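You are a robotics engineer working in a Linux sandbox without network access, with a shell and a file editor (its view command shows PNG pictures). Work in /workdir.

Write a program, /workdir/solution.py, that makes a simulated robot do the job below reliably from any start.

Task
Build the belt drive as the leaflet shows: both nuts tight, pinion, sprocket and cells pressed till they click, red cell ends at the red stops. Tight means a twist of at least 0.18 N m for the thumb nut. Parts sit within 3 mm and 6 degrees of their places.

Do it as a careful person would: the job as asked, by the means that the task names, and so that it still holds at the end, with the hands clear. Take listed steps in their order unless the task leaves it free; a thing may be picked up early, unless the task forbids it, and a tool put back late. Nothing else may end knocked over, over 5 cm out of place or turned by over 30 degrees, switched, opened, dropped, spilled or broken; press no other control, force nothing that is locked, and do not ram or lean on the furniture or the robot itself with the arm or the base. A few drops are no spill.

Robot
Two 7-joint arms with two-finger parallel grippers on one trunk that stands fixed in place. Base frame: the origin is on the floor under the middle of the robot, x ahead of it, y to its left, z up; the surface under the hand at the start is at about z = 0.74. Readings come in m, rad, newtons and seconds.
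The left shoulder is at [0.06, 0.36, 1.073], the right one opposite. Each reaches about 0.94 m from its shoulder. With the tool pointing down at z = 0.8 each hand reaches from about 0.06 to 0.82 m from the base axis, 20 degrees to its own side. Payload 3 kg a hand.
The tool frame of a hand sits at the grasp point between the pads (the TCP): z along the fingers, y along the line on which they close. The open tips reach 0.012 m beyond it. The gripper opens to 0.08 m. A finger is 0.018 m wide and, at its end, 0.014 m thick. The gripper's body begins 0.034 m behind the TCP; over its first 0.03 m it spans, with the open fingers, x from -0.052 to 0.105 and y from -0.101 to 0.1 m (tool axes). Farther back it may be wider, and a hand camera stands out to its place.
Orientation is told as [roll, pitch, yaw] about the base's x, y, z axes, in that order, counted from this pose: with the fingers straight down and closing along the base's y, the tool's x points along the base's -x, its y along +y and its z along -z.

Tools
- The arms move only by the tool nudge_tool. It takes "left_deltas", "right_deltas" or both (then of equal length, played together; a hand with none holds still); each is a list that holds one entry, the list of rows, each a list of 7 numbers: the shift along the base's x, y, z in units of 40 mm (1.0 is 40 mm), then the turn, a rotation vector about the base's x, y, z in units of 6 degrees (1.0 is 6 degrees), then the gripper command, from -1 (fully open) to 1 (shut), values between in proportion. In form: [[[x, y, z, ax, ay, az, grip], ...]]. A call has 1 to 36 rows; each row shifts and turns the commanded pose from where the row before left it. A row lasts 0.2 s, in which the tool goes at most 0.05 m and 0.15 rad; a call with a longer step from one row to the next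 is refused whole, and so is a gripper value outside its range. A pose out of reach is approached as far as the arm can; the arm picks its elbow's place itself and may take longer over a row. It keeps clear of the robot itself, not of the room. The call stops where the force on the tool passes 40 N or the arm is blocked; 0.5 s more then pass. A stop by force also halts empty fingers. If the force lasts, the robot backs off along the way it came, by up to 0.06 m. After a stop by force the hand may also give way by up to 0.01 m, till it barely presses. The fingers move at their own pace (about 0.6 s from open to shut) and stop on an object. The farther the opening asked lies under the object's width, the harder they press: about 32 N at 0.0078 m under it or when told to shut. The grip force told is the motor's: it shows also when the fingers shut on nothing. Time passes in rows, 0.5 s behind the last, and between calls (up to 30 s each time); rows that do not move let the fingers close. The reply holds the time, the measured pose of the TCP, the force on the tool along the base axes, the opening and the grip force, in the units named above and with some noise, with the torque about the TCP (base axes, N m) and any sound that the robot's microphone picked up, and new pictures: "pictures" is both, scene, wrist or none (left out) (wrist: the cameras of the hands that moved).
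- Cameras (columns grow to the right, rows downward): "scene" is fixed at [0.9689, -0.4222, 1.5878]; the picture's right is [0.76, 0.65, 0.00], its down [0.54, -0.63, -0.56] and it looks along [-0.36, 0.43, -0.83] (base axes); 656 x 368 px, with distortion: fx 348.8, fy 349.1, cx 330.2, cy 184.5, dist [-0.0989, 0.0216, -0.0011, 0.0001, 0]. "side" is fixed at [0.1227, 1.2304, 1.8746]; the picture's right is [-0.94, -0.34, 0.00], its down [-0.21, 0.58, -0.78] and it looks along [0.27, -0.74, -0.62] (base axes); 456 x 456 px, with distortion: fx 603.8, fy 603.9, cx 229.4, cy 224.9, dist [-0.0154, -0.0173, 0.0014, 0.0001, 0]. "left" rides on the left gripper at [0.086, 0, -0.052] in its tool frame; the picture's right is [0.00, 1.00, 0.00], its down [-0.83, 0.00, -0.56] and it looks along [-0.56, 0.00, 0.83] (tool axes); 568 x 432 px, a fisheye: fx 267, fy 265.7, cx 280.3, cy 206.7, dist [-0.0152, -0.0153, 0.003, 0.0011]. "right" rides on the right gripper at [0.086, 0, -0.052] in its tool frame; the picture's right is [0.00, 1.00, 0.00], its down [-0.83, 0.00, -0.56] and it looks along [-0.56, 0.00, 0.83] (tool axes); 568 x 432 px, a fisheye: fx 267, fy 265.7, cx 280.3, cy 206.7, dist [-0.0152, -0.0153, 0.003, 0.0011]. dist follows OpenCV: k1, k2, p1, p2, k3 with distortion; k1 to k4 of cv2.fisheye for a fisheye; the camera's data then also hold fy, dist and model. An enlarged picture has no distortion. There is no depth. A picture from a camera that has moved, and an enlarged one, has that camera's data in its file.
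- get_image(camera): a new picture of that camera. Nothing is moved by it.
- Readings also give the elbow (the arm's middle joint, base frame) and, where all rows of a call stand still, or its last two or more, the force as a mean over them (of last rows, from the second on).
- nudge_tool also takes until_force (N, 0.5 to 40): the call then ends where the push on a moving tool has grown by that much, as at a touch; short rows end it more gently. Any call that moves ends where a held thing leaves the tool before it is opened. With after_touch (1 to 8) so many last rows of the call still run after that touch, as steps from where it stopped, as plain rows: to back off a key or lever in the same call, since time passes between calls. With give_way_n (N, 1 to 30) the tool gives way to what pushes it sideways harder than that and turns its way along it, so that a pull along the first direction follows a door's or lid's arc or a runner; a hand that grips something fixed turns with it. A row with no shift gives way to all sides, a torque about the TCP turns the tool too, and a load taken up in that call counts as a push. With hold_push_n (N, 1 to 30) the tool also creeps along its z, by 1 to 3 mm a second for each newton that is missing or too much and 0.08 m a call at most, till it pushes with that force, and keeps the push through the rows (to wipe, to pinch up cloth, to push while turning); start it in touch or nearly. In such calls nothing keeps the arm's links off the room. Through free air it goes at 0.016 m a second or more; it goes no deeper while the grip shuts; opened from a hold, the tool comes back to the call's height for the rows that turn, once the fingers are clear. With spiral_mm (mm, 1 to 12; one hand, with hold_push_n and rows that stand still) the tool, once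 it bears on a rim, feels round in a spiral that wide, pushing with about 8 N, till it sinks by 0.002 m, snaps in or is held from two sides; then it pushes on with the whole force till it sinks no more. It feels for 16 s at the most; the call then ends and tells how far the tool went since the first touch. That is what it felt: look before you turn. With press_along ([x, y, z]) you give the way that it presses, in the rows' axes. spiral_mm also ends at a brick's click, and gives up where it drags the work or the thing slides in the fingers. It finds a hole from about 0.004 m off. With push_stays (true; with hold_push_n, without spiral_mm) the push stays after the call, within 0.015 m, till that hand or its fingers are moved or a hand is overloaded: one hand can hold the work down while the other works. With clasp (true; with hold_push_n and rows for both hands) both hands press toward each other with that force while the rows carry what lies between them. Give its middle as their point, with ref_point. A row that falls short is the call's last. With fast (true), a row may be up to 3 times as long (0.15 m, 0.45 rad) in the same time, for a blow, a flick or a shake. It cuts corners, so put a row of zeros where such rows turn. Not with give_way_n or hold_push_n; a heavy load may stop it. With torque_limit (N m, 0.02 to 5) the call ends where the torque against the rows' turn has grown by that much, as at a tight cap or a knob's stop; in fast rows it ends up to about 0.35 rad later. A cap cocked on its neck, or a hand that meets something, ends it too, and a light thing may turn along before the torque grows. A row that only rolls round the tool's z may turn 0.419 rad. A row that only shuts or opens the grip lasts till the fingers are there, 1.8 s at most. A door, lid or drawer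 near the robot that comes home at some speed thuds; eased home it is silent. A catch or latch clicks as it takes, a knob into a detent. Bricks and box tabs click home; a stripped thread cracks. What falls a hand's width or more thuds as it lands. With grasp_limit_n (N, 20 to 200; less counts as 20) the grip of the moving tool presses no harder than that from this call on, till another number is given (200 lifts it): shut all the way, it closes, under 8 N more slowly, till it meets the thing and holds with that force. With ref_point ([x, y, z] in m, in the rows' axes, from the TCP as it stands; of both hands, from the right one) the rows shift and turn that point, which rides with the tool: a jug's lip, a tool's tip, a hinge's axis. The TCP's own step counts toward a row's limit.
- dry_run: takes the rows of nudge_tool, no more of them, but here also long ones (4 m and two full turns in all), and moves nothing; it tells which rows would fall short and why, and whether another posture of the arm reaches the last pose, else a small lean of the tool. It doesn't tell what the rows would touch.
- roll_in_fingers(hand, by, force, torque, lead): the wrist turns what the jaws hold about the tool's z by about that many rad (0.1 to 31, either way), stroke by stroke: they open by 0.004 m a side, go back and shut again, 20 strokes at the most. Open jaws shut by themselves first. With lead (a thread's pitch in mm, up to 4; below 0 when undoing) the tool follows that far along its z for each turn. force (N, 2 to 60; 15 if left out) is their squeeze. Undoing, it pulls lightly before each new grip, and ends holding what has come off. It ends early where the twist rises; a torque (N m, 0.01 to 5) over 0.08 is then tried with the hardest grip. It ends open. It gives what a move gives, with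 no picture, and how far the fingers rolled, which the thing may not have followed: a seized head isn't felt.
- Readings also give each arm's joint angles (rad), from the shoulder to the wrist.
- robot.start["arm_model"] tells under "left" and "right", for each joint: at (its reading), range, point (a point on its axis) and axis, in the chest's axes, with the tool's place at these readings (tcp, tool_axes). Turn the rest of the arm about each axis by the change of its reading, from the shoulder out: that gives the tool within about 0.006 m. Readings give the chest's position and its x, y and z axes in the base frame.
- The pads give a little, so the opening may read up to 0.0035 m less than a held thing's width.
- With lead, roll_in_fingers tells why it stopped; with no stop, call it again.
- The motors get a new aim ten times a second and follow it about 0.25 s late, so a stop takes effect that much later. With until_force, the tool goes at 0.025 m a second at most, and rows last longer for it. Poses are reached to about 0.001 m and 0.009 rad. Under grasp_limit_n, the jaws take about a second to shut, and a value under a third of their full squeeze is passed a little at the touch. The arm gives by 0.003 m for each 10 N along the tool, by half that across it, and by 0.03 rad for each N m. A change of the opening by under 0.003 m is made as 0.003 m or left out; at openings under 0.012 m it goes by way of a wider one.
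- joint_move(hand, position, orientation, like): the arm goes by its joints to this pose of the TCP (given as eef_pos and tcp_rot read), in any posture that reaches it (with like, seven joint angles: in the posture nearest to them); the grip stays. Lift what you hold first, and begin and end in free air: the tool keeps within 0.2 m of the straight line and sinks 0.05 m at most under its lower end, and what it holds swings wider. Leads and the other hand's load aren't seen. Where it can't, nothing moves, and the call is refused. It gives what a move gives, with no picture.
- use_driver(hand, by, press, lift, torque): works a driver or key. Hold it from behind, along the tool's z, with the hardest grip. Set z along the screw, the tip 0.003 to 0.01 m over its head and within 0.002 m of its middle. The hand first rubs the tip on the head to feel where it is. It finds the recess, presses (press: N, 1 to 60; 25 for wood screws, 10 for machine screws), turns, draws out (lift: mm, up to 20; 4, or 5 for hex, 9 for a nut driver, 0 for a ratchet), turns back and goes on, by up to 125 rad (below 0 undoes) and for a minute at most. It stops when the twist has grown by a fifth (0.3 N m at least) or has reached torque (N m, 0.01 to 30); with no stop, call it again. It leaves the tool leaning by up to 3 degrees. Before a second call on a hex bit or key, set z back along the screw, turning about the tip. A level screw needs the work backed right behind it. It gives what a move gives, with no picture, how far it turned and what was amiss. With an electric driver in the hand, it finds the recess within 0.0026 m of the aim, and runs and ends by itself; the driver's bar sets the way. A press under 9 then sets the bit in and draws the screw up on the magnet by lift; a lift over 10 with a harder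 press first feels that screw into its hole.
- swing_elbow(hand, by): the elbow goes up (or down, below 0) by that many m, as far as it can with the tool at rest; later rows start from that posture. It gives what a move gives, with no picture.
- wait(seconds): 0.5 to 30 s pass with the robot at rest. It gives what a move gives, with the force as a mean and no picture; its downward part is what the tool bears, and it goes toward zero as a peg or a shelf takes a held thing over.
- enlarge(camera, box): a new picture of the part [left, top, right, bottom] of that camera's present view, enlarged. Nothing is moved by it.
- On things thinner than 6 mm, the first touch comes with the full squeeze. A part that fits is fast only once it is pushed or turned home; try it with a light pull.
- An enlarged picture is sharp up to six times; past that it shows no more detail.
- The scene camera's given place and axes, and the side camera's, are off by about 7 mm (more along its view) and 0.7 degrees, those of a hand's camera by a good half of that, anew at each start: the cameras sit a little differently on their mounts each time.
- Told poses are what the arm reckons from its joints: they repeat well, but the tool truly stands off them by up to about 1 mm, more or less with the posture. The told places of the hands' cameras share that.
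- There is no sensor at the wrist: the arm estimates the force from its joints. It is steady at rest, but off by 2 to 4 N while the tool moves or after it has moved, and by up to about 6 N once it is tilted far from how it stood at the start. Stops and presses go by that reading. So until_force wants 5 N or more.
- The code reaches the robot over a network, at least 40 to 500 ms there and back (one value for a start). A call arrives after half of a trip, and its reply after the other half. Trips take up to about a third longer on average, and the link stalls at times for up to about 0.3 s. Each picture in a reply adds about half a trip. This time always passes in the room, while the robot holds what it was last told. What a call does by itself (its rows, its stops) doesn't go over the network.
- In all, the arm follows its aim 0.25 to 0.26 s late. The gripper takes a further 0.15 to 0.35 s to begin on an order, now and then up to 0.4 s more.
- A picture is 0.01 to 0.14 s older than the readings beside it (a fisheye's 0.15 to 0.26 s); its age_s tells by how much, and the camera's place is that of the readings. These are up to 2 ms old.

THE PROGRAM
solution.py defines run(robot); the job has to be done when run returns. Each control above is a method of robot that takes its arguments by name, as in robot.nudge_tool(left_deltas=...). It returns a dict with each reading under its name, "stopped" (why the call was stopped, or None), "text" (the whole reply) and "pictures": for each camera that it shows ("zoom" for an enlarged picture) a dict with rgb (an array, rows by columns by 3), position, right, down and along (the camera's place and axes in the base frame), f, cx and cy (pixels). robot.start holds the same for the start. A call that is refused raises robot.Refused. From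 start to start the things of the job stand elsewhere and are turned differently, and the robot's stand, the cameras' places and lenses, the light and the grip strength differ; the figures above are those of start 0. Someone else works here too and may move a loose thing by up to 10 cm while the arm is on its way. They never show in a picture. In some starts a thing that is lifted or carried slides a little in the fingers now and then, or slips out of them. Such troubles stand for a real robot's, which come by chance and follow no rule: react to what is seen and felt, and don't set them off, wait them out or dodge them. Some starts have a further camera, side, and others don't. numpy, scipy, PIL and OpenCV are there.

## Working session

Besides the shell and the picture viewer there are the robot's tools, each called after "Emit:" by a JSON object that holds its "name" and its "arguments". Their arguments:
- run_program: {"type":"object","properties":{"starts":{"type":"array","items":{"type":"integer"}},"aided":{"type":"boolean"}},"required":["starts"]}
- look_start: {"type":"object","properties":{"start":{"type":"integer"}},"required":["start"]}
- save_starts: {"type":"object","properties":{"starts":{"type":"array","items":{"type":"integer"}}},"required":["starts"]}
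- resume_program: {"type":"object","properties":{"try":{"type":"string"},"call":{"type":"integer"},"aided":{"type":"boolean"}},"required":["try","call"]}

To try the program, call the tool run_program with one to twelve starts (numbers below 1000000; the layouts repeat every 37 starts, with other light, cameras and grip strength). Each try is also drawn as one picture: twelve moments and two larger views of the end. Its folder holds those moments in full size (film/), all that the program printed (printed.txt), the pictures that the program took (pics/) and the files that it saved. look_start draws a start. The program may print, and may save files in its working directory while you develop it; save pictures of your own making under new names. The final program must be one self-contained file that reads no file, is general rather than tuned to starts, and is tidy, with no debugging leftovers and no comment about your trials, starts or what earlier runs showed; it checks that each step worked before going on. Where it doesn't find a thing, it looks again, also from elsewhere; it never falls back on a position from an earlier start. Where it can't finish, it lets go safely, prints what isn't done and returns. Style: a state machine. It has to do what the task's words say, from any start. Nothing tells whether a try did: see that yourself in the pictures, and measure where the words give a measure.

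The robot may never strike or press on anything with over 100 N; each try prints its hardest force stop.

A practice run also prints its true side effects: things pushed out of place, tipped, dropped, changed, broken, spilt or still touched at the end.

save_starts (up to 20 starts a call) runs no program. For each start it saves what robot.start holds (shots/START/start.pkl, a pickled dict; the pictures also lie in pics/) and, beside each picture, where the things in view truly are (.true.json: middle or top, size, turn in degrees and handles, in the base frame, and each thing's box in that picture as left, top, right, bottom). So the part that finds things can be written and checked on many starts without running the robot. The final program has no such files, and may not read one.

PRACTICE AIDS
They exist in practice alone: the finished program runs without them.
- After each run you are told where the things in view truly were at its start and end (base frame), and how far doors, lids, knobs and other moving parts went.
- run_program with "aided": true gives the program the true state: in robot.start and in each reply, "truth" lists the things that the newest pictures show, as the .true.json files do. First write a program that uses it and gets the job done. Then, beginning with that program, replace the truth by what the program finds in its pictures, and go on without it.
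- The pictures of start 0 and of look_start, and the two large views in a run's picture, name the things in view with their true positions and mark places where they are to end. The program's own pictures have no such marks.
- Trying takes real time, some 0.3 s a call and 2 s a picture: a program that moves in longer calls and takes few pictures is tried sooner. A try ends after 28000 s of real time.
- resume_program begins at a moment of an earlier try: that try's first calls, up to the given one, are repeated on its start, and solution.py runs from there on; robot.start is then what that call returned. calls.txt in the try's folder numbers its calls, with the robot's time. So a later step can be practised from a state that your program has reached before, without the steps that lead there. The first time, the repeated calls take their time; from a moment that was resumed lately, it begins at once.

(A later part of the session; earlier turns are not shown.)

```bash
cat /tmp/bash_jobs.1000/6ae52d2244cf/stdout | tail -30; cat /tmp/bash_jobs.1000/6ae52d2244cf/rc; ps aux | grep python | head; cd /workdir; wc -l src/*; ls dev
```

```text
built
 right 22.8 lean inf tilt 45 st 673; right 21.8 lean inf tilt 45 st 673; right 1.4 lean 90 tilt 0 st 535; right 0.4 lean 90 tilt 0 st 535; right 23.4 lean inf tilt 45 st 663; right 22.4 lean inf tilt 45 st 663; right 1.2 lean 90 tilt 0 st 535; right 0.2 lean 90 tilt 0 st 535; left 2.6 lean 0 tilt 0 st 454; left 1.6 lean 0 tilt 0 st 454; left 1.2 lean 10 tilt 10 st 498; left 0.2 lean 10 tilt 10 st 498; left 2.8 lean 0 tilt 0 st 513; left 1.8 lean 0 tilt 0 st 513; left 2.5 lean 0 tilt 0 st 648; left 1.5 lean 0 tilt 0 st 648; left 2.2 lean 0 tilt 0 st 643; left 1.2 lean 0 tilt 0 st 643; right 1.6 lean -10 tilt 10 st 561; right 0.6 lean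 -10 tilt 10 st 561; right 1.2 lean -10 tilt 10 st 669; right 0.2 lean -10 tilt 10 st 669; right 1.4 lean 10 tilt 7 st 416; right 0.4 lean 10 tilt 7 st 416; right 7.9 lean 40 tilt 40 st 678; right 6.9 lean 40 tilt 40 st 678; left 1.0 lean 0 tilt 0 st 635; left 0.0 lean 0 tilt 0 st 635; left 1.0 lean 0 tilt 0 st 571; left 0.0 lean 0 tilt 0 st 571; right 1.2 lean 0 tilt 0 st 434; right 0.2 lean 0 tilt 0 st 434;585.6000000000004 431 22.593752887;

agent     4170  0.0  0.0   4320  2664 ?        S    11:45   0:00 grep python
   18 src/00_head.py
  185 src/10_geometry.py
  202 src/20_kit.py
  138 src/30_camera.py
   91 src/40_fit.py
  148 src/45_search.py
  179 src/50_arm.py
   53 src/53_relief.py
  176 src/55_bench.py
  261 src/60_plan.py
   71 src/65_pilot.py
  347 src/70_job.py
 1869 total
__pycache__
build.py
core.py
data.py
dbg.py
dbg2.py
ed.py
full.py
kin.py
logs.py
meas.py
mk.sh
mont.py
ortho.py
parts_meas.py
plate_meas.py
rec.py
smoke.py
surv.py
t_cal.py
t_cal2.py
t_cand.py
t_col.py
t_fix.py
t_look.py
t_odds.py
t_plan.py
t_search.py
truth.py
xl.pycat: /tmp/bash_jobs.1000/6ae52d2244cf/rc: No such file or directory
```

```bash
kill -- -$(cat /tmp/bash_jobs.1000/6ae52d2244cf/pid); cd /workdir; cat src/00_head.py src/10_geometry.py src/20_kit.py
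```

```text
"""Builds the belt drive of the leaflet with a two-armed robot.

The hand cameras are calibrated on the drive plate, and every part is found by fitting
its known shape to the pictures.  A state machine then takes the leaflet's steps in
order: find a part, plan a grasp, pick it up, measure it in the hand, fit it, press or
tighten it, and check the result.  Lengths are in millimetres, angles in radians.
"""
import copy
import functools
import itertools
import math
from dataclasses import dataclass, field, replace

import cv2
import numpy as np
from scipy import ndimage
from scipy.spatial.transform import Rotation

# --------------------------------------------------------------------------- geometry

DEG = math.pi / 180
X, Y, Z = np.eye(3)


def unit(v):
    return v / np.maximum(np.linalg.norm(v, axis=-1, keepdims=True), 1e-12)


def turn(vector):
    """The rotation matrix of a rotation vector."""
    return cv2.Rodrigues(np.asarray(vector, float))[0]


def rotation_vector(matrix):
    return Rotation.from_matrix(matrix).as_rotvec()


def angle_between(a, b):
    return math.atan2(np.linalg.norm(np.cross(a, b)), np.dot(a, b))


def swing(a, b):
    """The smallest rotation that takes direction a to direction b."""
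    axis = np.cross(a, b)
    if np.linalg.norm(axis) < 1e-9:
        axis = np.cross(a, X if abs(a[0]) < 0.9 else Y)
    return turn(unit(axis) * angle_between(a, b))


def pose(position=(0, 0, 0), rotation=np.eye(3)):
    matrix = np.eye(4)
    matrix[:3, :3], matrix[:3, 3] = rotation, position
    return matrix


def inverse(matrix):
    return pose(-matrix[:3, 3] @ matrix[:3, :3], matrix[:3, :3].T)


def shifted(matrix, shift):
    return pose(matrix[:3, 3] + shift, matrix[:3, :3])


def turned_about(point, rotation):
    return pose(point - rotation @ point, rotation)


def apply(matrix, points):
    return np.asarray(points, float) @ matrix[:3, :3].T + matrix[:3, 3]


def segment(start, end, spacing):
    """Points along a straight edge, and its direction at each."""
    start, span = np.asarray(start, float), np.subtract(end, start)
    count = max(1, round(np.linalg.norm(span) / spacing))
    points = start + np.outer((np.arange(count) + 0.5) / count, span)
    return points, np.tile(unit(span), (count, 1))


def circle(centre, radius, spacing):
    """Points round a level circle, and its direction at each."""
    angles = np.linspace(0, math.tau, max(8, round(math.tau * radius / spacing)), endpoint=False)
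    outward = np.c_[np.cos(angles), np.sin(angles), 0 * angles]
    return np.add(centre, radius * outward), outward[:, [1, 0, 2]] * (-1, 1, 0)


def ticks(low, high, spacing):
    return np.linspace(low, high, math.ceil((high - low) / spacing) + 1)


@dataclass(frozen=True)
class Cylinder:
    """An upright cylinder; teeth reach that far to either side of its radius."""
    radius: float
    bottom: float
    top: float
    colour: str
    x: float = 0
    y: float = 0
    teeth: float = 0

    def edges(self, eye, spacing):
        towards = eye[:2] - (self.x, self.y)
        bearing = math.atan2(towards[1], towards[0])
        spread = math.acos(min(1, self.radius / max(np.linalg.norm(towards), 1e-6)))
        for angle in (bearing - spread, bearing + spread):
            x, y = self.x + self.radius * math.cos(angle), self.y + self.radius * math.sin(angle)
            yield segment((x, y, self.bottom), (x, y, self.top), spacing)
        for z in (self.bottom, self.top):
            yield circle((self.x, self.y, z), self.radius, spacing)

    def entry(self, eye, rays, slack):
        """How far along each ray the solid, shrunk by slack, begins (inf if missed)."""
        offset = eye[:2] - (self.x, self.y)
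        a = rays[:, 0] ** 2 + rays[:, 1] ** 2 + 1e-12
        b = rays[:, :2] @ offset
        square = b * b - a * (offset @ offset - (self.radius - slack) ** 2)
        root = np.sqrt(np.maximum(square, 0))
        caps = np.subtract((self.bottom + slack, self.top - slack), eye[2]) / (rays[:, 2:] + 1e-12)
        near = np.maximum((-b - root) / a, caps.min(1))
        far = np.minimum((-b + root) / a, caps.max(1))
        return np.where((square > 0) & (far > near) & (far > 0), near, np.inf)

    def surface(self, spacing):
        radius = self.radius + self.teeth
        rings = [(radius, z) for z in ticks(self.bottom, self.top, 2 * spacing)]
        rings += [(r, z) for r in np.arange(radius - 2 * spacing, 0, -2 * spacing) for z in (self.bottom, self.top)]
        return np.vstack([circle((self.x, self.y, z), r, spacing)[0] for r, z in rings])


@dataclass(frozen=True)
class Box:
    x: tuple
    y: tuple
    z: tuple
    colour: str
    teeth: float = 0

    @property
    def bounds(self):
        return np.sort([self.x, self.y, self.z], axis=1).T.astype(float)

    @property
    def corners(self):
        return np.array(list(itertools.product(self.x, self.y, self.z)), float)

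    def edges(self, eye, spacing):
        corners = self.corners
        for index, bit in itertools.product(range(8), (1, 2, 4)):
            if not index & bit:
                yield segment(corners[index], corners[index | bit], spacing)

    def entry(self, eye, rays, slack):
        low, high = self.bounds
        first, second = (low + slack - eye) / (rays + 1e-12), (high - slack - eye) / (rays + 1e-12)
        near, far = np.minimum(first, second).max(1), np.maximum(first, second).min(1)
        return np.where((far > near) & (far > 0), near, np.inf)

    def surface(self, spacing):
        low, high = self.bounds
        grid = np.stack(np.meshgrid(*(ticks(a, b, spacing) for a, b in zip(low, high))), -1).reshape(-1, 3)
        return grid[((grid == low) | (grid == high)).any(1)]


@dataclass(frozen=True)
class Ring:
    """A circular edge on a face, such as the mouth of a bore."""
    radius: float
    z: float
    x: float = 0
    y: float = 0
    teeth: float = 0

    def edges(self, eye, spacing):
        yield circle((self.x, self.y, self.z), self.radius, spacing / 2)


class Shape:
    """Solids and marks in a frame of their own."""

    def __init__(self, *members):
        self.members = members
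        self.solids = [member for member in members if not isinstance(member, Ring)]
        self.points = np.vstack([solid.surface(3 if isinstance(solid, Cylinder) else 4) for solid in self.solids])
        self.middle = (self.points.min(0) + self.points.max(0)) / 2
        self.reach = np.linalg.norm(self.points - self.middle, axis=1).max()

    def entries(self, eye, points, slack=0.0):
        """For each solid, the share of the way from the eye to each point at which it is met."""
        return np.array([solid.entry(eye, points - eye, slack) for solid in self.solids])

    def hides(self, eye, points, slack=0.15):
        return self.entries(eye, points, slack).min(0) < 1

    def outline(self, eye, spacing):
        """The edges seen from the eye: points, their directions, and the size of their teeth."""
        runs = [(points, tangents, np.full(len(points), float(member.teeth)))
                for member in self.members for points, tangents in member.edges(eye, spacing)]
        points, tangents, teeth = (np.concatenate(column) for column in zip(*runs))
        seen = ~self.hides(eye, points)
        return points[seen], tangents[seen], teeth[seen]


# ----------------------------------------------------------------------------- the kit
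# The plate's frame has its origin in the middle of the plate's top face, with the cell
# holders toward -x and the red stops toward -y.  A part's axis is its z.

ROW_X, WELL_Y, POST_Y = 26, 58, 88
SHAFT_Y = {"white": 26, "yellow": -6, "blue": -42}
BUSH_LENGTH = {"white": 26, "yellow": 34, "blue": 42}
HOLDER_X, HOLDER_Y = -40, 38
SHAFT_TOP, POST_TOP, STUD_TOP = 65, 56, 74
BOARD_Z, TABLE_Z = -12, -21
BOARD_X, BOARD_Y = (-123, 167), (-340, 340)
SIGNS = list(itertools.product((-1, 1), repeat=2))


def holder(x, y):
    yield Box((x - 11, x + 11), (y - 29, y + 29), (0, 2.7), "black")
    yield Box((x - 8, x + 8), (y - 29, y - 25.7), (2.7, 15), "red")
    yield Box((x - 8, x + 8), (y + 25.7, y + 29), (2.7, 15), "black")
    for a, b in SIGNS:
        yield Box((x + a * 7.6, x + a * 10.7), (y + b * 17.4, y + b * 22.7), (2.7, 11.3), "black")


def cradle(x, y):
    yield Box((x - 11, x + 11), (y - 22, y + 22), (BOARD_Z, -6), "wood")
    for a, b in SIGNS:
        yield Box((x + a * 7.7, x + a * 11), (y + b * 16, y + b * 22), (-6, -1), "wood")


def peg(x, y):
    yield Cylinder(10, BOARD_Z, -4, "wood", x, y)
    yield Cylinder(2.2, -4, 1.5, "wood", x, y)


PLATE = Shape(
    Box((-60, 60), (-102, 102), (BOARD_Z, 0), "white"), Ring(14.7, 0, ROW_X, WELL_Y),
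    *(Cylinder(2.5, 0, SHAFT_TOP - 1, "steel", ROW_X, y) for y in SHAFT_Y.values()),
    *(Cylinder(6, 0, POST_TOP, "brass", ROW_X, y) for y in (POST_Y, -POST_Y)),
    *(Cylinder(3, POST_TOP, STUD_TOP, "steel", ROW_X, y) for y in (POST_Y, -POST_Y)),
    *holder(HOLDER_X, HOLDER_Y), *holder(HOLDER_X, -HOLDER_Y))
BOARD = Shape(Box(BOARD_X, BOARD_Y, (TABLE_Z, BOARD_Z), "board"))
FITTINGS = [
    Shape(*(Box((a * 60.5, a * 71), (-50, 50), (BOARD_Z, -4), "wood") for a in (-1, 1)),
          *(Box((-28, 28), (b * 102.5, b * 113), (BOARD_Z, -4), "wood") for b in (-1, 1))),
    Shape(*(Box((104, 140), (y - 4, y + 4), (BOARD_Z, -2), "wood") for y in (-65, 65))),
    *(Shape(*peg(x, y)) for x in (-63, 22) for y in (-170, -255)),
    *(Shape(*cradle(97, y)) for y in (-170, -255)),
    *(Shape(Cylinder(2, BOARD_Z, -2, "wood", 2, y)) for y in (165, 225, 285)),
    *(Shape(Cylinder(2.6, BOARD_Z, -2, "wood", 72, y)) for y in (165, 225)),
    Shape(Cylinder(4, BOARD_Z, -4, "wood", -63, 225))]
LEAFLET = Shape(Box((0, 6), (-210, 210), (0, 297), "white"))
LEAFLET_LEAN = 30 * DEG
BASKET_RIM = Shape(*(Box((a * 120, a * 130), (-125, 125), (70, 80), "white") for a in (-1, 1)),
                   *(Box((-120, 120), (b * 115, b * 125), (70, 80), "white") for b in (-1, 1)))


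@dataclass(frozen=True, eq=False)
class Kind:
    """A kind of part.

    The pads take it across its axis, where it is `width` wide, at one of `heights`, the first
    for choice.  `disc` is the height of a wider portion below that.
    """
    name: str
    shape: Shape
    colour: str
    width: float
    heights: tuple
    disc: float = 0
    reversible: bool = False

    @property
    def length(self):
        return self.shape.points[:, 2].max()

    def badge(self):
        """The portion of the part that has its main colour."""
        return Shape(*(solid for solid in self.shape.solids if solid.colour == self.colour))

    def may_cover(self, area):
        """Whether a patch of its colour, seen from above, is about the right size."""
        face = np.prod(np.sort(np.ptp(self.badge.points, axis=0))[1:])
        return 0.15 * face < area < 3 * face + 900


def bored(radius, length, *solids):
    return Shape(*solids, Ring(radius, 0), Ring(radius, length))


def bush(colour):
    length = BUSH_LENGTH[colour]
    return Kind(f"{colour} bush", bored(2.85, length, Cylinder(6, 0, length, colour)), colour,
                12, (length - 8, length / 2), reversible=True)


def gear(colour):
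    shape = bored(2.85, 16, Cylinder(23.9, 0, 6, colour, teeth=1.1), Cylinder(7.9, 6, 16, colour, teeth=1.1))
    return Kind(f"{colour} gear", shape, colour, 15, (12.5,), disc=6)


CELL = Kind("cell", Shape(Cylinder(7, 0, 34, "green"), Cylinder(7, 34, 50, "red")), "red", 14, (25, 15, 35))
MOTOR = Kind("motor", Shape(Cylinder(14, 0, 5, "black"), Cylinder(14, 5, 32, "steel"), Cylinder(5, 32, 34, "steel"),
                            Cylinder(2, 34, 44, "steel")), "steel", 28, (26, 18))
PINION = Kind("pinion", bored(2.35, 10, Cylinder(7.9, 0, 10, "brass", teeth=1.1)), "brass", 15, (6.5,),
              reversible=True)
BUSHES = {colour: bush(colour) for colour in SHAFT_Y}
GEARS = {"white": gear("white"), "yellow": gear("yellow"),
         "blue": Kind("blue gear", Shape(Cylinder(27.9, 0, 6, "blue", teeth=1.1), Cylinder(7, 6, 24, "blue"),
                                         Cylinder(4, 24, 34, "steel"), Ring(2.85, 0)), "blue", 14, (17,), disc=6)}
BRIDGE = Kind("bridge", Shape(Box((-13, 13), (-99, 99), (0, 5), "red"), *(
    Ring(radius, z, 0, y) for z in (0, 5)
    for radius, y in ((3.3, POST_Y), (3.3, -POST_Y), (2.9, SHAFT_Y["white"]), (2.9, SHAFT_Y["yellow"]),
                      (7.5, SHAFT_Y["blue"])))), "red", 26, (0.5,))
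NUT = Kind("thumb nut", bored(3.35, 15, Cylinder(7, 0, 5, "brass"), Cylinder(12.7, 5, 15, "brass", teeth=0.3)),
           "brass", 25, (11,))
SPROCKET = Kind("sprocket", bored(4.35, 15, Cylinder(18.2, 0, 5, "black", teeth=1.8), Cylinder(10, 5, 15, "black")),
                "black", 20, (11.5,), disc=5)


@dataclass(eq=False)
class Thing:
    shape: Shape
    pose: np.ndarray

    @property
    def middle(self):
        return apply(self.pose, self.shape.middle)

    @property
    def points(self):
        return apply(self.pose, self.shape.points)


@dataclass(eq=False)
class Part(Thing):
    kind: Kind
    fitted: bool = False


@dataclass(frozen=True, eq=False)
class Step:
    """A step of the leaflet.

    `seat` is the part's place in the plate's frame.  Counted from there upward, it meets what
    guides it at `guide`, comes to rest at `rest` before it is pressed or screwed home, and may
    be let go at up to `drop`.  The fingers may lean from its axis by up to `lean` degrees.
    """
    title: str
    kind: Kind
    seat: np.ndarray
    guide: float
    rest: float = 0
    drop: float = 0
    lean: float = 0
    carrier: Kind = None

    @property
    def clicks(self):
        return self.kind in (CELL, PINION, SPROCKET)


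def in_row(y, z):
    return pose((ROW_X, y, z))


STEPS = [
    *(Step(f"press the {which} cell in", CELL, pose((HOLDER_X, y + 25, 10), turn(X * 90 * DEG)), 12, rest=5, lean=180)
      for which, y in (("first", -HOLDER_Y), ("second", HOLDER_Y))),
    Step("set the motor in its well", MOTOR, in_row(WELL_Y, -9), 9, drop=2, lean=20),
    Step("press the pinion on", PINION, in_row(WELL_Y, 25), 10, rest=1, lean=20, carrier=MOTOR),
    *(Step(f"put the {colour} bush on", BUSHES[colour], in_row(y, 0), SHAFT_TOP, drop=44, lean=60)
      for colour, y in SHAFT_Y.items()),
    *(Step(f"put the {colour} gear on", GEARS[colour], in_row(y, BUSH_LENGTH[colour]), SHAFT_TOP - BUSH_LENGTH[colour],
           drop=6, lean=30) for colour, y in SHAFT_Y.items()),
    Step("put the bridge on", BRIDGE, in_row(0, POST_TOP), STUD_TOP - POST_TOP + 2, drop=2, lean=50),
    *(Step(f"tighten the {which} nut", NUT, in_row(y, POST_TOP + 5), STUD_TOP - POST_TOP - 5, rest=5.5)
      for which, y in (("first", POST_Y), ("second", -POST_Y))),
    Step("press the sprocket on", SPROCKET, in_row(SHAFT_Y["blue"], 66), 10, rest=1, lean=20, carrier=GEARS["blue"]),
]


PAD_CENTRE = 7


def fingers(opening):
    half = opening / 2
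    return [Box((-breadth, breadth), (side * half, side * (half + thickness)), z, "grey") for side in (-1, 1)
            for breadth, thickness, z in ((9, 14, (-8, 12)), (10, 20, (-18, -8)), (10.5, 27, (-34, -18)))]


# The gripper in its tool frame: body, motor box, camera, its bracket, and the wrist.
HAND_BODY = [Box((-21, 21), (-101, 101), (-100, -34), "grey"), Box((-52, -20), (-16, 16), (-85, -46), "grey"),
             Box((66, 106), (-14, 14), (-75, -34), "grey"), Box((20, 80), (-14, 14), (-100, -58), "grey"),
             Cylinder(55, -250, -95, "grey")]


def hand_shape(opening):
    """What the hand camera sees of its own gripper, at an opening in whole millimetres."""
    return Shape(*fingers(opening), HAND_BODY[0])
```

```bash
cd /workdir; cat src/30_camera.py src/40_fit.py src/45_search.py
```

```text
# ---------------------------------------------------------------------------- pictures

# Colours, as the logarithms of red/green, blue/green and green less those of the work
# board: their mean, their spread, and how common they are.  Glare has entries of its own.
PALETTE = [
    ("board", (-0.02, 0.01, -0.25), (0.045, 0.05, 0.45), 3.0),
    ("table", (0.24, -0.18, 0.3), (0.05, 0.07, 0.7), 3.0),
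    ("table", (0.29, -0.35, 0.3), (0.05, 0.07, 0.6), 0.4),
    ("white", (0.11, 0.05, 0.65), (0.035, 0.05, 0.4), 0.5),
    ("white", (0.06, 0.09, 1.1), (0.04, 0.06, 0.2), 0.2),
    ("black", (0.10, 0.06, -1.2), (0.04, 0.05, 0.6), 0.5),
    ("yellow", (0.36, -1.45, 0.2), (0.10, 0.35, 0.7), 1.0),
    ("yellow", (0.18, -0.75, 1.0), (0.10, 0.22, 0.25), 0.3),
    ("blue", (-0.5, 0.72, -0.3), (0.25, 0.15, 0.7), 1.0),
    ("red", (1.3, -0.22, -0.6), (0.35, 0.15, 0.7), 1.0),
    ("green", (-0.13, -0.17, -1.0), (0.08, 0.06, 0.45), 0.5),
]
COLOURS = ["board", "table", "white", "black", "yellow", "blue", "red", "green"]
CHANNELS = {name: index for index, name in enumerate(COLOURS)}
CHANNELS.update(brass=CHANNELS["yellow"], wood=CHANNELS["table"], steel=CHANNELS["white"])
EDGE_DIRECTIONS = 8


def colour_odds(rgb, board_colour):
    """For each colour the chance that a pixel shows it; white in deep shade may look black."""
    logs = np.log(rgb + 6) - np.log(board_colour + 6).astype(np.float32)
    tones = (logs[..., 0] - logs[..., 1], logs[..., 2] - logs[..., 1], logs[..., 1])
    odds = np.zeros((len(COLOURS), *rgb.shape[:2]), np.float32)
    for name, mean, spread, share in PALETTE:
        distance = sum(((tone - m) / s) ** 2 for tone, m, s in zip(tones, mean, spread))
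        odds[CHANNELS[name]] += share / math.prod(spread) * (1 + distance / 6) ** -4.5
    odds /= odds.sum(0) + 0.03
    odds[CHANNELS["white"]] += 0.8 * odds[CHANNELS["black"]]
    return list(odds)


def edge_strengths(rgb):
    """For each direction, how surely an edge runs across it near a pixel."""
    dx, dy = (cv2.Sobel(rgb, cv2.CV_32F, *order, scale=1 / 8) for order in ((1, 0), (0, 1)))
    xx, xy, yy = (dx * dx).sum(2), (dx * dy).sum(2), (dy * dy).sum(2)
    strength = np.clip(np.sqrt((xx + yy) * 120 / (rgb.mean(2) + 30)) / 8 - 0.3, 0, 1)
    direction = np.arctan2(2 * xy, xx - yy) / 2
    return [cv2.blur(cv2.dilate(strength * np.cos(direction - angle) ** 8, np.ones((3, 3))), (3, 3))
            for angle in np.linspace(0, math.pi, EDGE_DIRECTIONS, endpoint=False, dtype=np.float32)]


class View:
    """One picture of a hand camera, with all that is needed to project into it."""

    def __init__(self, picture, camera, tool, opening, load=None):
        self.rgb = np.asarray(picture["rgb"])
        self.camera, self.tool, self.hand = camera, tool, hand_shape(round(opening))
        self.loads = [Thing(load.shape, tool @ load.pose)] if load else []
        self.focal = np.array([picture["f"], picture.get("fy", picture["f"])])
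        self.centre = np.array([picture["cx"], picture["cy"]])
        self.fisheye = picture["dist"] if picture.get("model") == "fisheye" else None
        self.size = np.array(self.rgb.shape[1::-1])
        self.shrink = 3 if self.fisheye is None else 1

    @property
    def pose(self):
        return self.tool @ self.camera.mount

    @property
    def eye(self):
        return self.pose[:3, 3]

    def from_the_hand(self):
        """The same picture in the tool's frame, for looking at the load."""
        view = copy.copy(self)
        view.tool, view.loads = pose(), []
        return view

    def lens(self, points):
        """Pixels of points that are given in the camera's frame."""
        if self.fisheye is None:
            return self.centre + self.focal * points[..., :2] / np.maximum(points[..., 2:], 1e-3)
        radius = np.hypot(points[..., 0], points[..., 1]) + 1e-9
        angle = np.minimum(np.arctan2(radius, points[..., 2]), 1.5)
        bent = angle * np.polyval([*self.fisheye[::-1], 1], angle * angle)
        return self.centre + self.focal * points[..., :2] * (bent / radius)[..., None]

    def project(self, points):
        return self.lens(apply(inverse(self.pose), points))

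    def pixels_per_mm(self, point):
        local = apply(inverse(self.pose), point)
        return self.focal[0] / (local[2] if self.fisheye is None else np.linalg.norm(local))

    def contains(self, pixels, border=4):
        inside = ((pixels > border) & (pixels < self.size - 1 - border)).all(-1)
        if self.fisheye is None:
            return inside
        return inside & (np.linalg.norm(pixels - self.size / 2, axis=-1) < 0.485 * self.size[0] - border)

    def sees(self, points, others=()):
        """Which points are in the picture and hidden neither by the hand nor by other things."""
        seen, eye = self.contains(self.project(points)), self.eye
        screens = [(Thing(self.hand, self.tool), -1.0), *((load, -2.0) for load in self.loads)]
        for screen, slack in screens + [(thing, 0.3) for thing in others]:
            shape, place = screen.shape, screen.pose
            local_eye, local = apply(inverse(place), eye), apply(inverse(place), points)
            rays, towards = unit(local - local_eye), shape.middle - local_eye
            close = seen & (towards @ towards - (rays @ towards) ** 2 < (shape.reach + 2) ** 2)
            if close.any():
                seen[close] = ~shape.hides(local_eye, local[close], slack)
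        return seen

    def features(self):
        """Colour odds and edge strengths, from 0 to 255, at a coarser scale if the picture is enlarged."""
        small = cv2.resize(self.rgb, None, fx=1 / self.shrink, fy=1 / self.shrink, interpolation=cv2.INTER_AREA)
        smooth = cv2.GaussianBlur(small.astype(np.float32), (0, 0), 0.7)
        return (255 * np.array(colour_odds(smooth, self.camera.board_colour) + edge_strengths(smooth))).astype(np.uint8)

    def feature_index(self, pixels):
        """Where pixels lie in one flattened channel of the features."""
        columns, rows = np.rint((pixels + 0.5) / self.shrink - 0.5).astype(np.int32).T
        return rows * self.features.shape[2] + columns


@functools.lru_cache(maxsize=8)
def blurred(view, sigma):
    return cv2.GaussianBlur(view.rgb.astype(np.float32), (0, 0), sigma)


def sample(image, pixels):
    """Interpolates an image at a two-dimensional array of pixels."""
    return cv2.remap(image, pixels.astype(np.float32), None, cv2.INTER_LINEAR, borderMode=cv2.BORDER_REPLICATE)


@dataclass
class Camera:
    """What is learnt about one hand camera: how it really sits, and its colour cast."""
    mount: np.ndarray
    board_colour: np.ndarray = field(default_factory=lambda: np.array([78.0, 86.0, 74.0]))


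# ------------------------------------------------------------------- fitting by edges

def nearest_edges(view, pixels, normals, window, ramp):
    """Looks along each normal for the nearest strong edge; gives its offset and its contrast.

    A row of teeth is averaged along its length and so becomes one edge, `ramp` pixels soft.
    """
    fine = max(0.5, window / 7)
    step = np.maximum(fine, ramp / 2.5)[:, None]
    steps = np.arange(-13, 14)
    tangents = normals[:, ::-1] * (-1, 1)
    line = pixels[:, None] + (step * steps)[..., None] * normals[:, None]
    image = blurred(view, 2.0 ** round(math.log2(0.8 * fine)))
    breadth = np.maximum(2.5 * fine, 1.3 * ramp)[:, None]
    profile = np.mean([sample(image, line + (k * breadth * tangents)[:, None]) for k in np.linspace(-1, 1, 7)], axis=0)
    rise = profile[:, 4:] + profile[:, 3:-1] - profile[:, 1:-3] - profile[:, :-4]
    contrast = np.linalg.norm(rise, axis=2) / 2 * np.sqrt(120 / (profile[:, 2:-2].mean(2) + 30))
    before, here, after = contrast[:, :-2], contrast[:, 1:-1], contrast[:, 2:]
    offsets = step * steps[3:-3]
    nearness = np.exp(-0.5 * (offsets / np.maximum(0.6 * window, ramp)[:, None]) ** 2)
    merit = np.minimum(here, 45) * nearness * ((here >= before) & (here > after))
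    best = (np.arange(len(pixels)), merit.argmax(1))
    bend = np.minimum(before[best] - 2 * here[best] + after[best], -1e-6)
    offset = offsets[best] + step[:, 0] * np.clip((before[best] - after[best]) / (2 * bend), -0.5, 0.5)
    return offset, here[best] * (merit[best] > 0)


@dataclass
class Fit:
    pose: np.ndarray
    support: float
    correction: np.ndarray


def fit_edges(shape, start, views, doubt, windows, others=(), axes=np.eye(3), mount_doubt=(0,) * 6,
              size_doubt=0.0, spacing=1.5):
    """Moves a shape until its edges lie on those of the pictures.

    `doubt` tells how far the shape may be shifted along and turned about `axes`, and
    `mount_doubt` the same for the camera on its mount.  `windows` are the distances, in
    millimetres, within which edges are sought in each round.  The support of the result is
    the share of the visible outline that lies on an edge.
    """
    spread = np.array([*doubt, *mount_doubt, size_doubt], float)
    free = np.flatnonzero(spread)
    pivot = apply(start, shape.middle)

    def placed(state):
        rotation = turn(axes @ state[3:6])
        return pose(pivot + axes @ state[:3] + rotation @ (start[:3, 3] - pivot), rotation @ start[:3, :3])

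    def mount(state):
        return pose(state[6:9], turn(state[9:12]))

    def projected(view, state, points):
        grown = shape.middle + (points - shape.middle) * (1 + state[12])
        return view.lens(apply(inverse(view.pose @ mount(state)) @ placed(state), grown))

    state, support = np.zeros(13), 0.0
    for window in windows:
        rows = []
        for view in views:
            place = placed(state)
            scale = view.pixels_per_mm(apply(place, shape.middle))
            points, tangents, teeth = shape.outline(apply(inverse(place), view.eye), max(spacing, 3 / scale))
            seen = view.sees(apply(place, points), others)
            if seen.sum() < 6:
                continue
            points, tangents, teeth = points[seen], tangents[seen], teeth[seen]
            pixels = projected(view, state, points)
            normals = unit(projected(view, state, points + 0.05 * tangents) - pixels)[:, ::-1] * (-1, 1)
            reach = max(window * scale, 1.5)
            offset, contrast = nearest_edges(view, pixels, normals, reach, 1.2 * teeth * scale)
            slopes = [((projected(view, state + 1e-4 * np.eye(13)[k], points) - pixels) * normals).sum(1) / 1e-4
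                      for k in free]
            noise = np.sqrt(0.3 ** 2 + (0.1 * scale) ** 2 + (0.3 * teeth * scale) ** 2)
            rows.append(np.column_stack([offset, contrast, noise, np.hypot(noise, 0.25 * reach), *slopes]))
        if not rows:
            return Fit(start, 0.0, pose())
        table = np.vstack(rows)
        offset, contrast, noise, tolerance = table[:, :4].T
        slopes, trust, change = table[:, 4:], np.clip((contrast - 5) / 15, 0, 1), np.zeros(len(free))
        for _ in range(5):
            weight = 0.3 * trust / (1 + ((offset - slopes @ change) / tolerance) ** 2) / noise ** 2
            normal = slopes.T @ (slopes * weight[:, None]) + np.diag(spread[free] ** -2.0)
            change = np.linalg.solve(normal, slopes.T @ (weight * offset) - state[free] / spread[free] ** 2)
        state[free] += change
        support = float(np.mean(trust * (abs(offset - slopes @ change) < 2.5 * noise)))
    return Fit(placed(state), support, mount(state))


# ------------------------------------------------------------------ searching by looks

def grid(xs, ys, zs):
    return np.stack(np.meshgrid(xs, ys, zs, indexing="ij"), -1).astype(float)


def sunflower(count):
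    """Points spread evenly over the unit disc."""
    radii, angles = np.sqrt((np.arange(count) + 0.5) / count), 2.39996 * np.arange(count)
    return np.c_[radii * np.cos(angles), radii * np.sin(angles)]


def template(shape, place, view, others):
    """What a shape at this place should show: channels, pixels, and weights that sum up its looks.

    Its colours count for it inside its outline and against it just outside, and its edges
    count for it.  The last result is the share of the shape that is in sight.
    """
    eye, rim = apply(inverse(place), view.eye), max(4.0, 0.06 * shape.reach)
    facing = swing(Z, unit(shape.middle - eye))[:, :2].T
    probes = shape.middle + (shape.reach + rim) * sunflower(350 if shape.reach < 60 else 1500) @ facing
    core, body, halo = (shape.entries(eye, probes, slack) for slack in (0.5, -0.3 * rim, -rim))
    inside = np.isfinite(core.min(0))
    outside = np.isfinite(halo.min(0)) & ~np.isfinite(body.min(0))
    colours = np.array([CHANNELS[solid.colour] for solid in shape.solids])
    edge, tangents, _ = shape.outline(eye, min(0.2 * shape.reach, 12))
    points = apply(place, np.vstack([eye + (probes - eye)[inside] * core.min(0)[inside, None], probes[outside], edge]))
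    pixels, seen = view.project(points), view.sees(points, others)
    dx, dy = (view.project(apply(place, edge + 0.1 * tangents)) - pixels[len(pixels) - len(edge):]).T
    directions = np.rint(np.arctan2(dx, -dy) / math.pi * EDGE_DIRECTIONS).astype(int) % EDGE_DIRECTIONS
    channels = np.concatenate([colours[core.argmin(0)[inside]], colours[halo.argmin(0)[outside]],
                               len(COLOURS) + directions])
    group = np.repeat([0, 1, 2], [inside.sum(), outside.sum(), len(edge)])[seen]
    weights = (np.array([0.6, -0.6, 0.4]) / np.maximum(np.bincount(group, minlength=3), 5))[group]
    return channels[seen], pixels[seen], weights / 255, np.mean(seen)


def looks(shape, place, shifts, views, others):
    """How much the pictures look like the shape, from 0 to 1, at each of some small shifts of its place."""
    total, sight = np.zeros(len(shifts)), 0.0
    middle = apply(place, shape.middle)
    for view in views:
        channels, pixels, weights, share = template(shape, place, view, others)
        if share > 0.2:
            moves = view.feature_index(view.project(middle + shifts) - view.project(middle))
            index = channels * view.features[0].size + view.feature_index(pixels)
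            total += share * (view.features.take(index + moves[:, None], mode="clip") @ weights)
            sight += share
    return total / max(sight, 0.6)


def best_places(shape, places, shifts, views, others, penalty=lambda place: 0):
    """Some rough places, each at its best shift, the best first."""
    scores = np.array([looks(shape, place, shifts, views, others) - penalty(place) for place in places])
    return [shifted(places[index], shifts[scores[index].argmax()]) for index in np.argsort(-scores.max(1))]


def attitudes(kind):
    """The ways in which a part may stand, lean or lie."""
    if kind is BRIDGE:
        return [turn(Z * bearing) for bearing in np.arange(0, math.tau, 4 * DEG)]
    tilts = [tilt * DEG for tilt in (0, 15, 30, 55, 75, 90, 105, 125, 155, 180) if tilt <= 90 or not kind.reversible]
    return [turn(Z * bearing) @ turn(Y * tilt) for tilt in tilts for bearing in np.linspace(
        0, math.tau, max(1, round(math.tau * math.sin(tilt) * kind.shape.reach / 8)), endpoint=False)]


def resting(kind, attitude, spot):
    """The place of a part with its coloured portion over the spot and its lowest point level with it."""
    offsets = (kind.shape.points - kind.badge.middle) @ attitude.T
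    return pose(spot - offsets[:, 2].min() * Z - attitude @ kind.badge.middle, attitude)


@dataclass
class Sighting:
    pose: np.ndarray
    score: float


def judge(kind, fit, views, others):
    """How well a fitted part agrees with the pictures, from 0 to 1."""
    return Sighting(fit.pose, 0.6 * looks(kind.shape, fit.pose, np.zeros((1, 3)), views, others)[0] + 0.4 * fit.support)


def settle(kind, start, views, others, doubt=4.0, may_lean=True):
    """Fits a part from a rough place."""
    angle = min(0.3, 1.5 * doubt / kind.shape.reach)
    turns = (angle, angle, angle * (kind is BRIDGE)) if may_lean else (0, 0, angle)
    windows = [doubt * share for share in (1, 0.7, 0.5) if doubt * share > 1] + [1, 0.6, 0.6]
    fit = fit_edges(kind.shape, start, views, (doubt, doubt, doubt, *turns), windows, others,
                    start[:3, :3] if may_lean else np.eye(3))
    return judge(kind, fit, views, others)


def levelled(kind, sighting, views, others):
    """The part set upright or lying flat, if the pictures agree with that as well."""
    axis = sighting.pose[:3, 2]
    level = np.sign(axis[2]) * Z if abs(axis[2]) > 0.7 else unit(axis * (1, 1, 0))
    if angle_between(axis, level) > min(10 * DEG, 3 / kind.shape.reach):
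        return sighting
    start = turned_about(apply(sighting.pose, kind.shape.middle), swing(axis, level)) @ sighting.pose
    trial = settle(kind, start, views, others, 1.5, may_lean=False)
    return trial if trial.score > sighting.score - 0.06 else sighting


def find_in_hand(kind, expected, views, sure_of_lean):
    """Where a part sits between the pads: about where it was taken, unless it has slid or turned."""
    views = [view.from_the_hand() for view in views]
    lean = 0.004 if sure_of_lean else 0.04
    fit = fit_edges(kind.shape, expected, views, (0.3, 0.5, 0.3, 0.004, lean, 0.004), (1.5, 1, 0.6, 0.6),
                    size_doubt=0.02 * (kind is not BRIDGE))
    kept = judge(kind, fit, views, ())
    angles = np.arange(-50, 51, 10) * DEG * min(1, 25 / kind.shape.reach)
    places = [turned_about(PAD_CENTRE * Z, turn(Y * angle)) @ expected for angle in angles]
    shifts = grid(ticks(-9, 9, 1.5), [0], ticks(-6, 15, 1.5)).reshape(-1, 3)
    angle = min(0.15, 3 / kind.shape.reach)
    slid = max((judge(kind, fit_edges(kind.shape, start, views, (2, 0.5, 2, 0.01, angle, 0.01), (2, 1.5, 1, 0.6, 0.6)), views, ())
                for start in best_places(kind.shape, places, shifts, views, ())[:3]), key=lambda found: found.score)
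    return slid if slid.score > kept.score + 0.06 else kept


class Overview:
    """The colours that several pictures agree on, at some heights over a grid of floor points.

    A picture counts only where it shows no known thing, down to the lowest of the heights.
    """
    SPACING = 4

    def __init__(self, views, floor, heights=(0,), known=()):
        self.floor, flat = floor[:, :, 0], floor.reshape(-1, 3)
        self.agreed = np.zeros((len(COLOURS), *self.floor.shape[:2]))
        for height in heights:
            total, count = np.zeros((len(COLOURS), len(flat)), np.float32), np.zeros(len(flat))
            for view in views:
                rays = flat + height * Z - view.eye
                beyond = view.eye + rays * (1 - (height - heights[0]) / rays[:, 2:])
                seen = view.sees(beyond, known)
                colours = view.features[:len(COLOURS)].reshape(len(COLOURS), -1)
                total[:, seen] += np.log(colours[:, view.feature_index(view.project(beyond[seen]))] / 255 + 0.1)
                count += seen
            agreed = (np.exp(total / np.maximum(count, 1)) - 0.1) * (count >= (2 if height else 1))
            self.agreed = np.maximum(self.agreed, agreed.reshape(self.agreed.shape))

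    def patches(self, colour, free=True):
        """The points of each patch of a colour where the ground is free, the largest first."""
        labels, count = ndimage.label(ndimage.gaussian_filter(self.agreed[CHANNELS[colour]] * free, 0.8) > 0.3)
        return sorted((self.floor[labels == label] for label in range(1, count + 1)), key=len, reverse=True)
```

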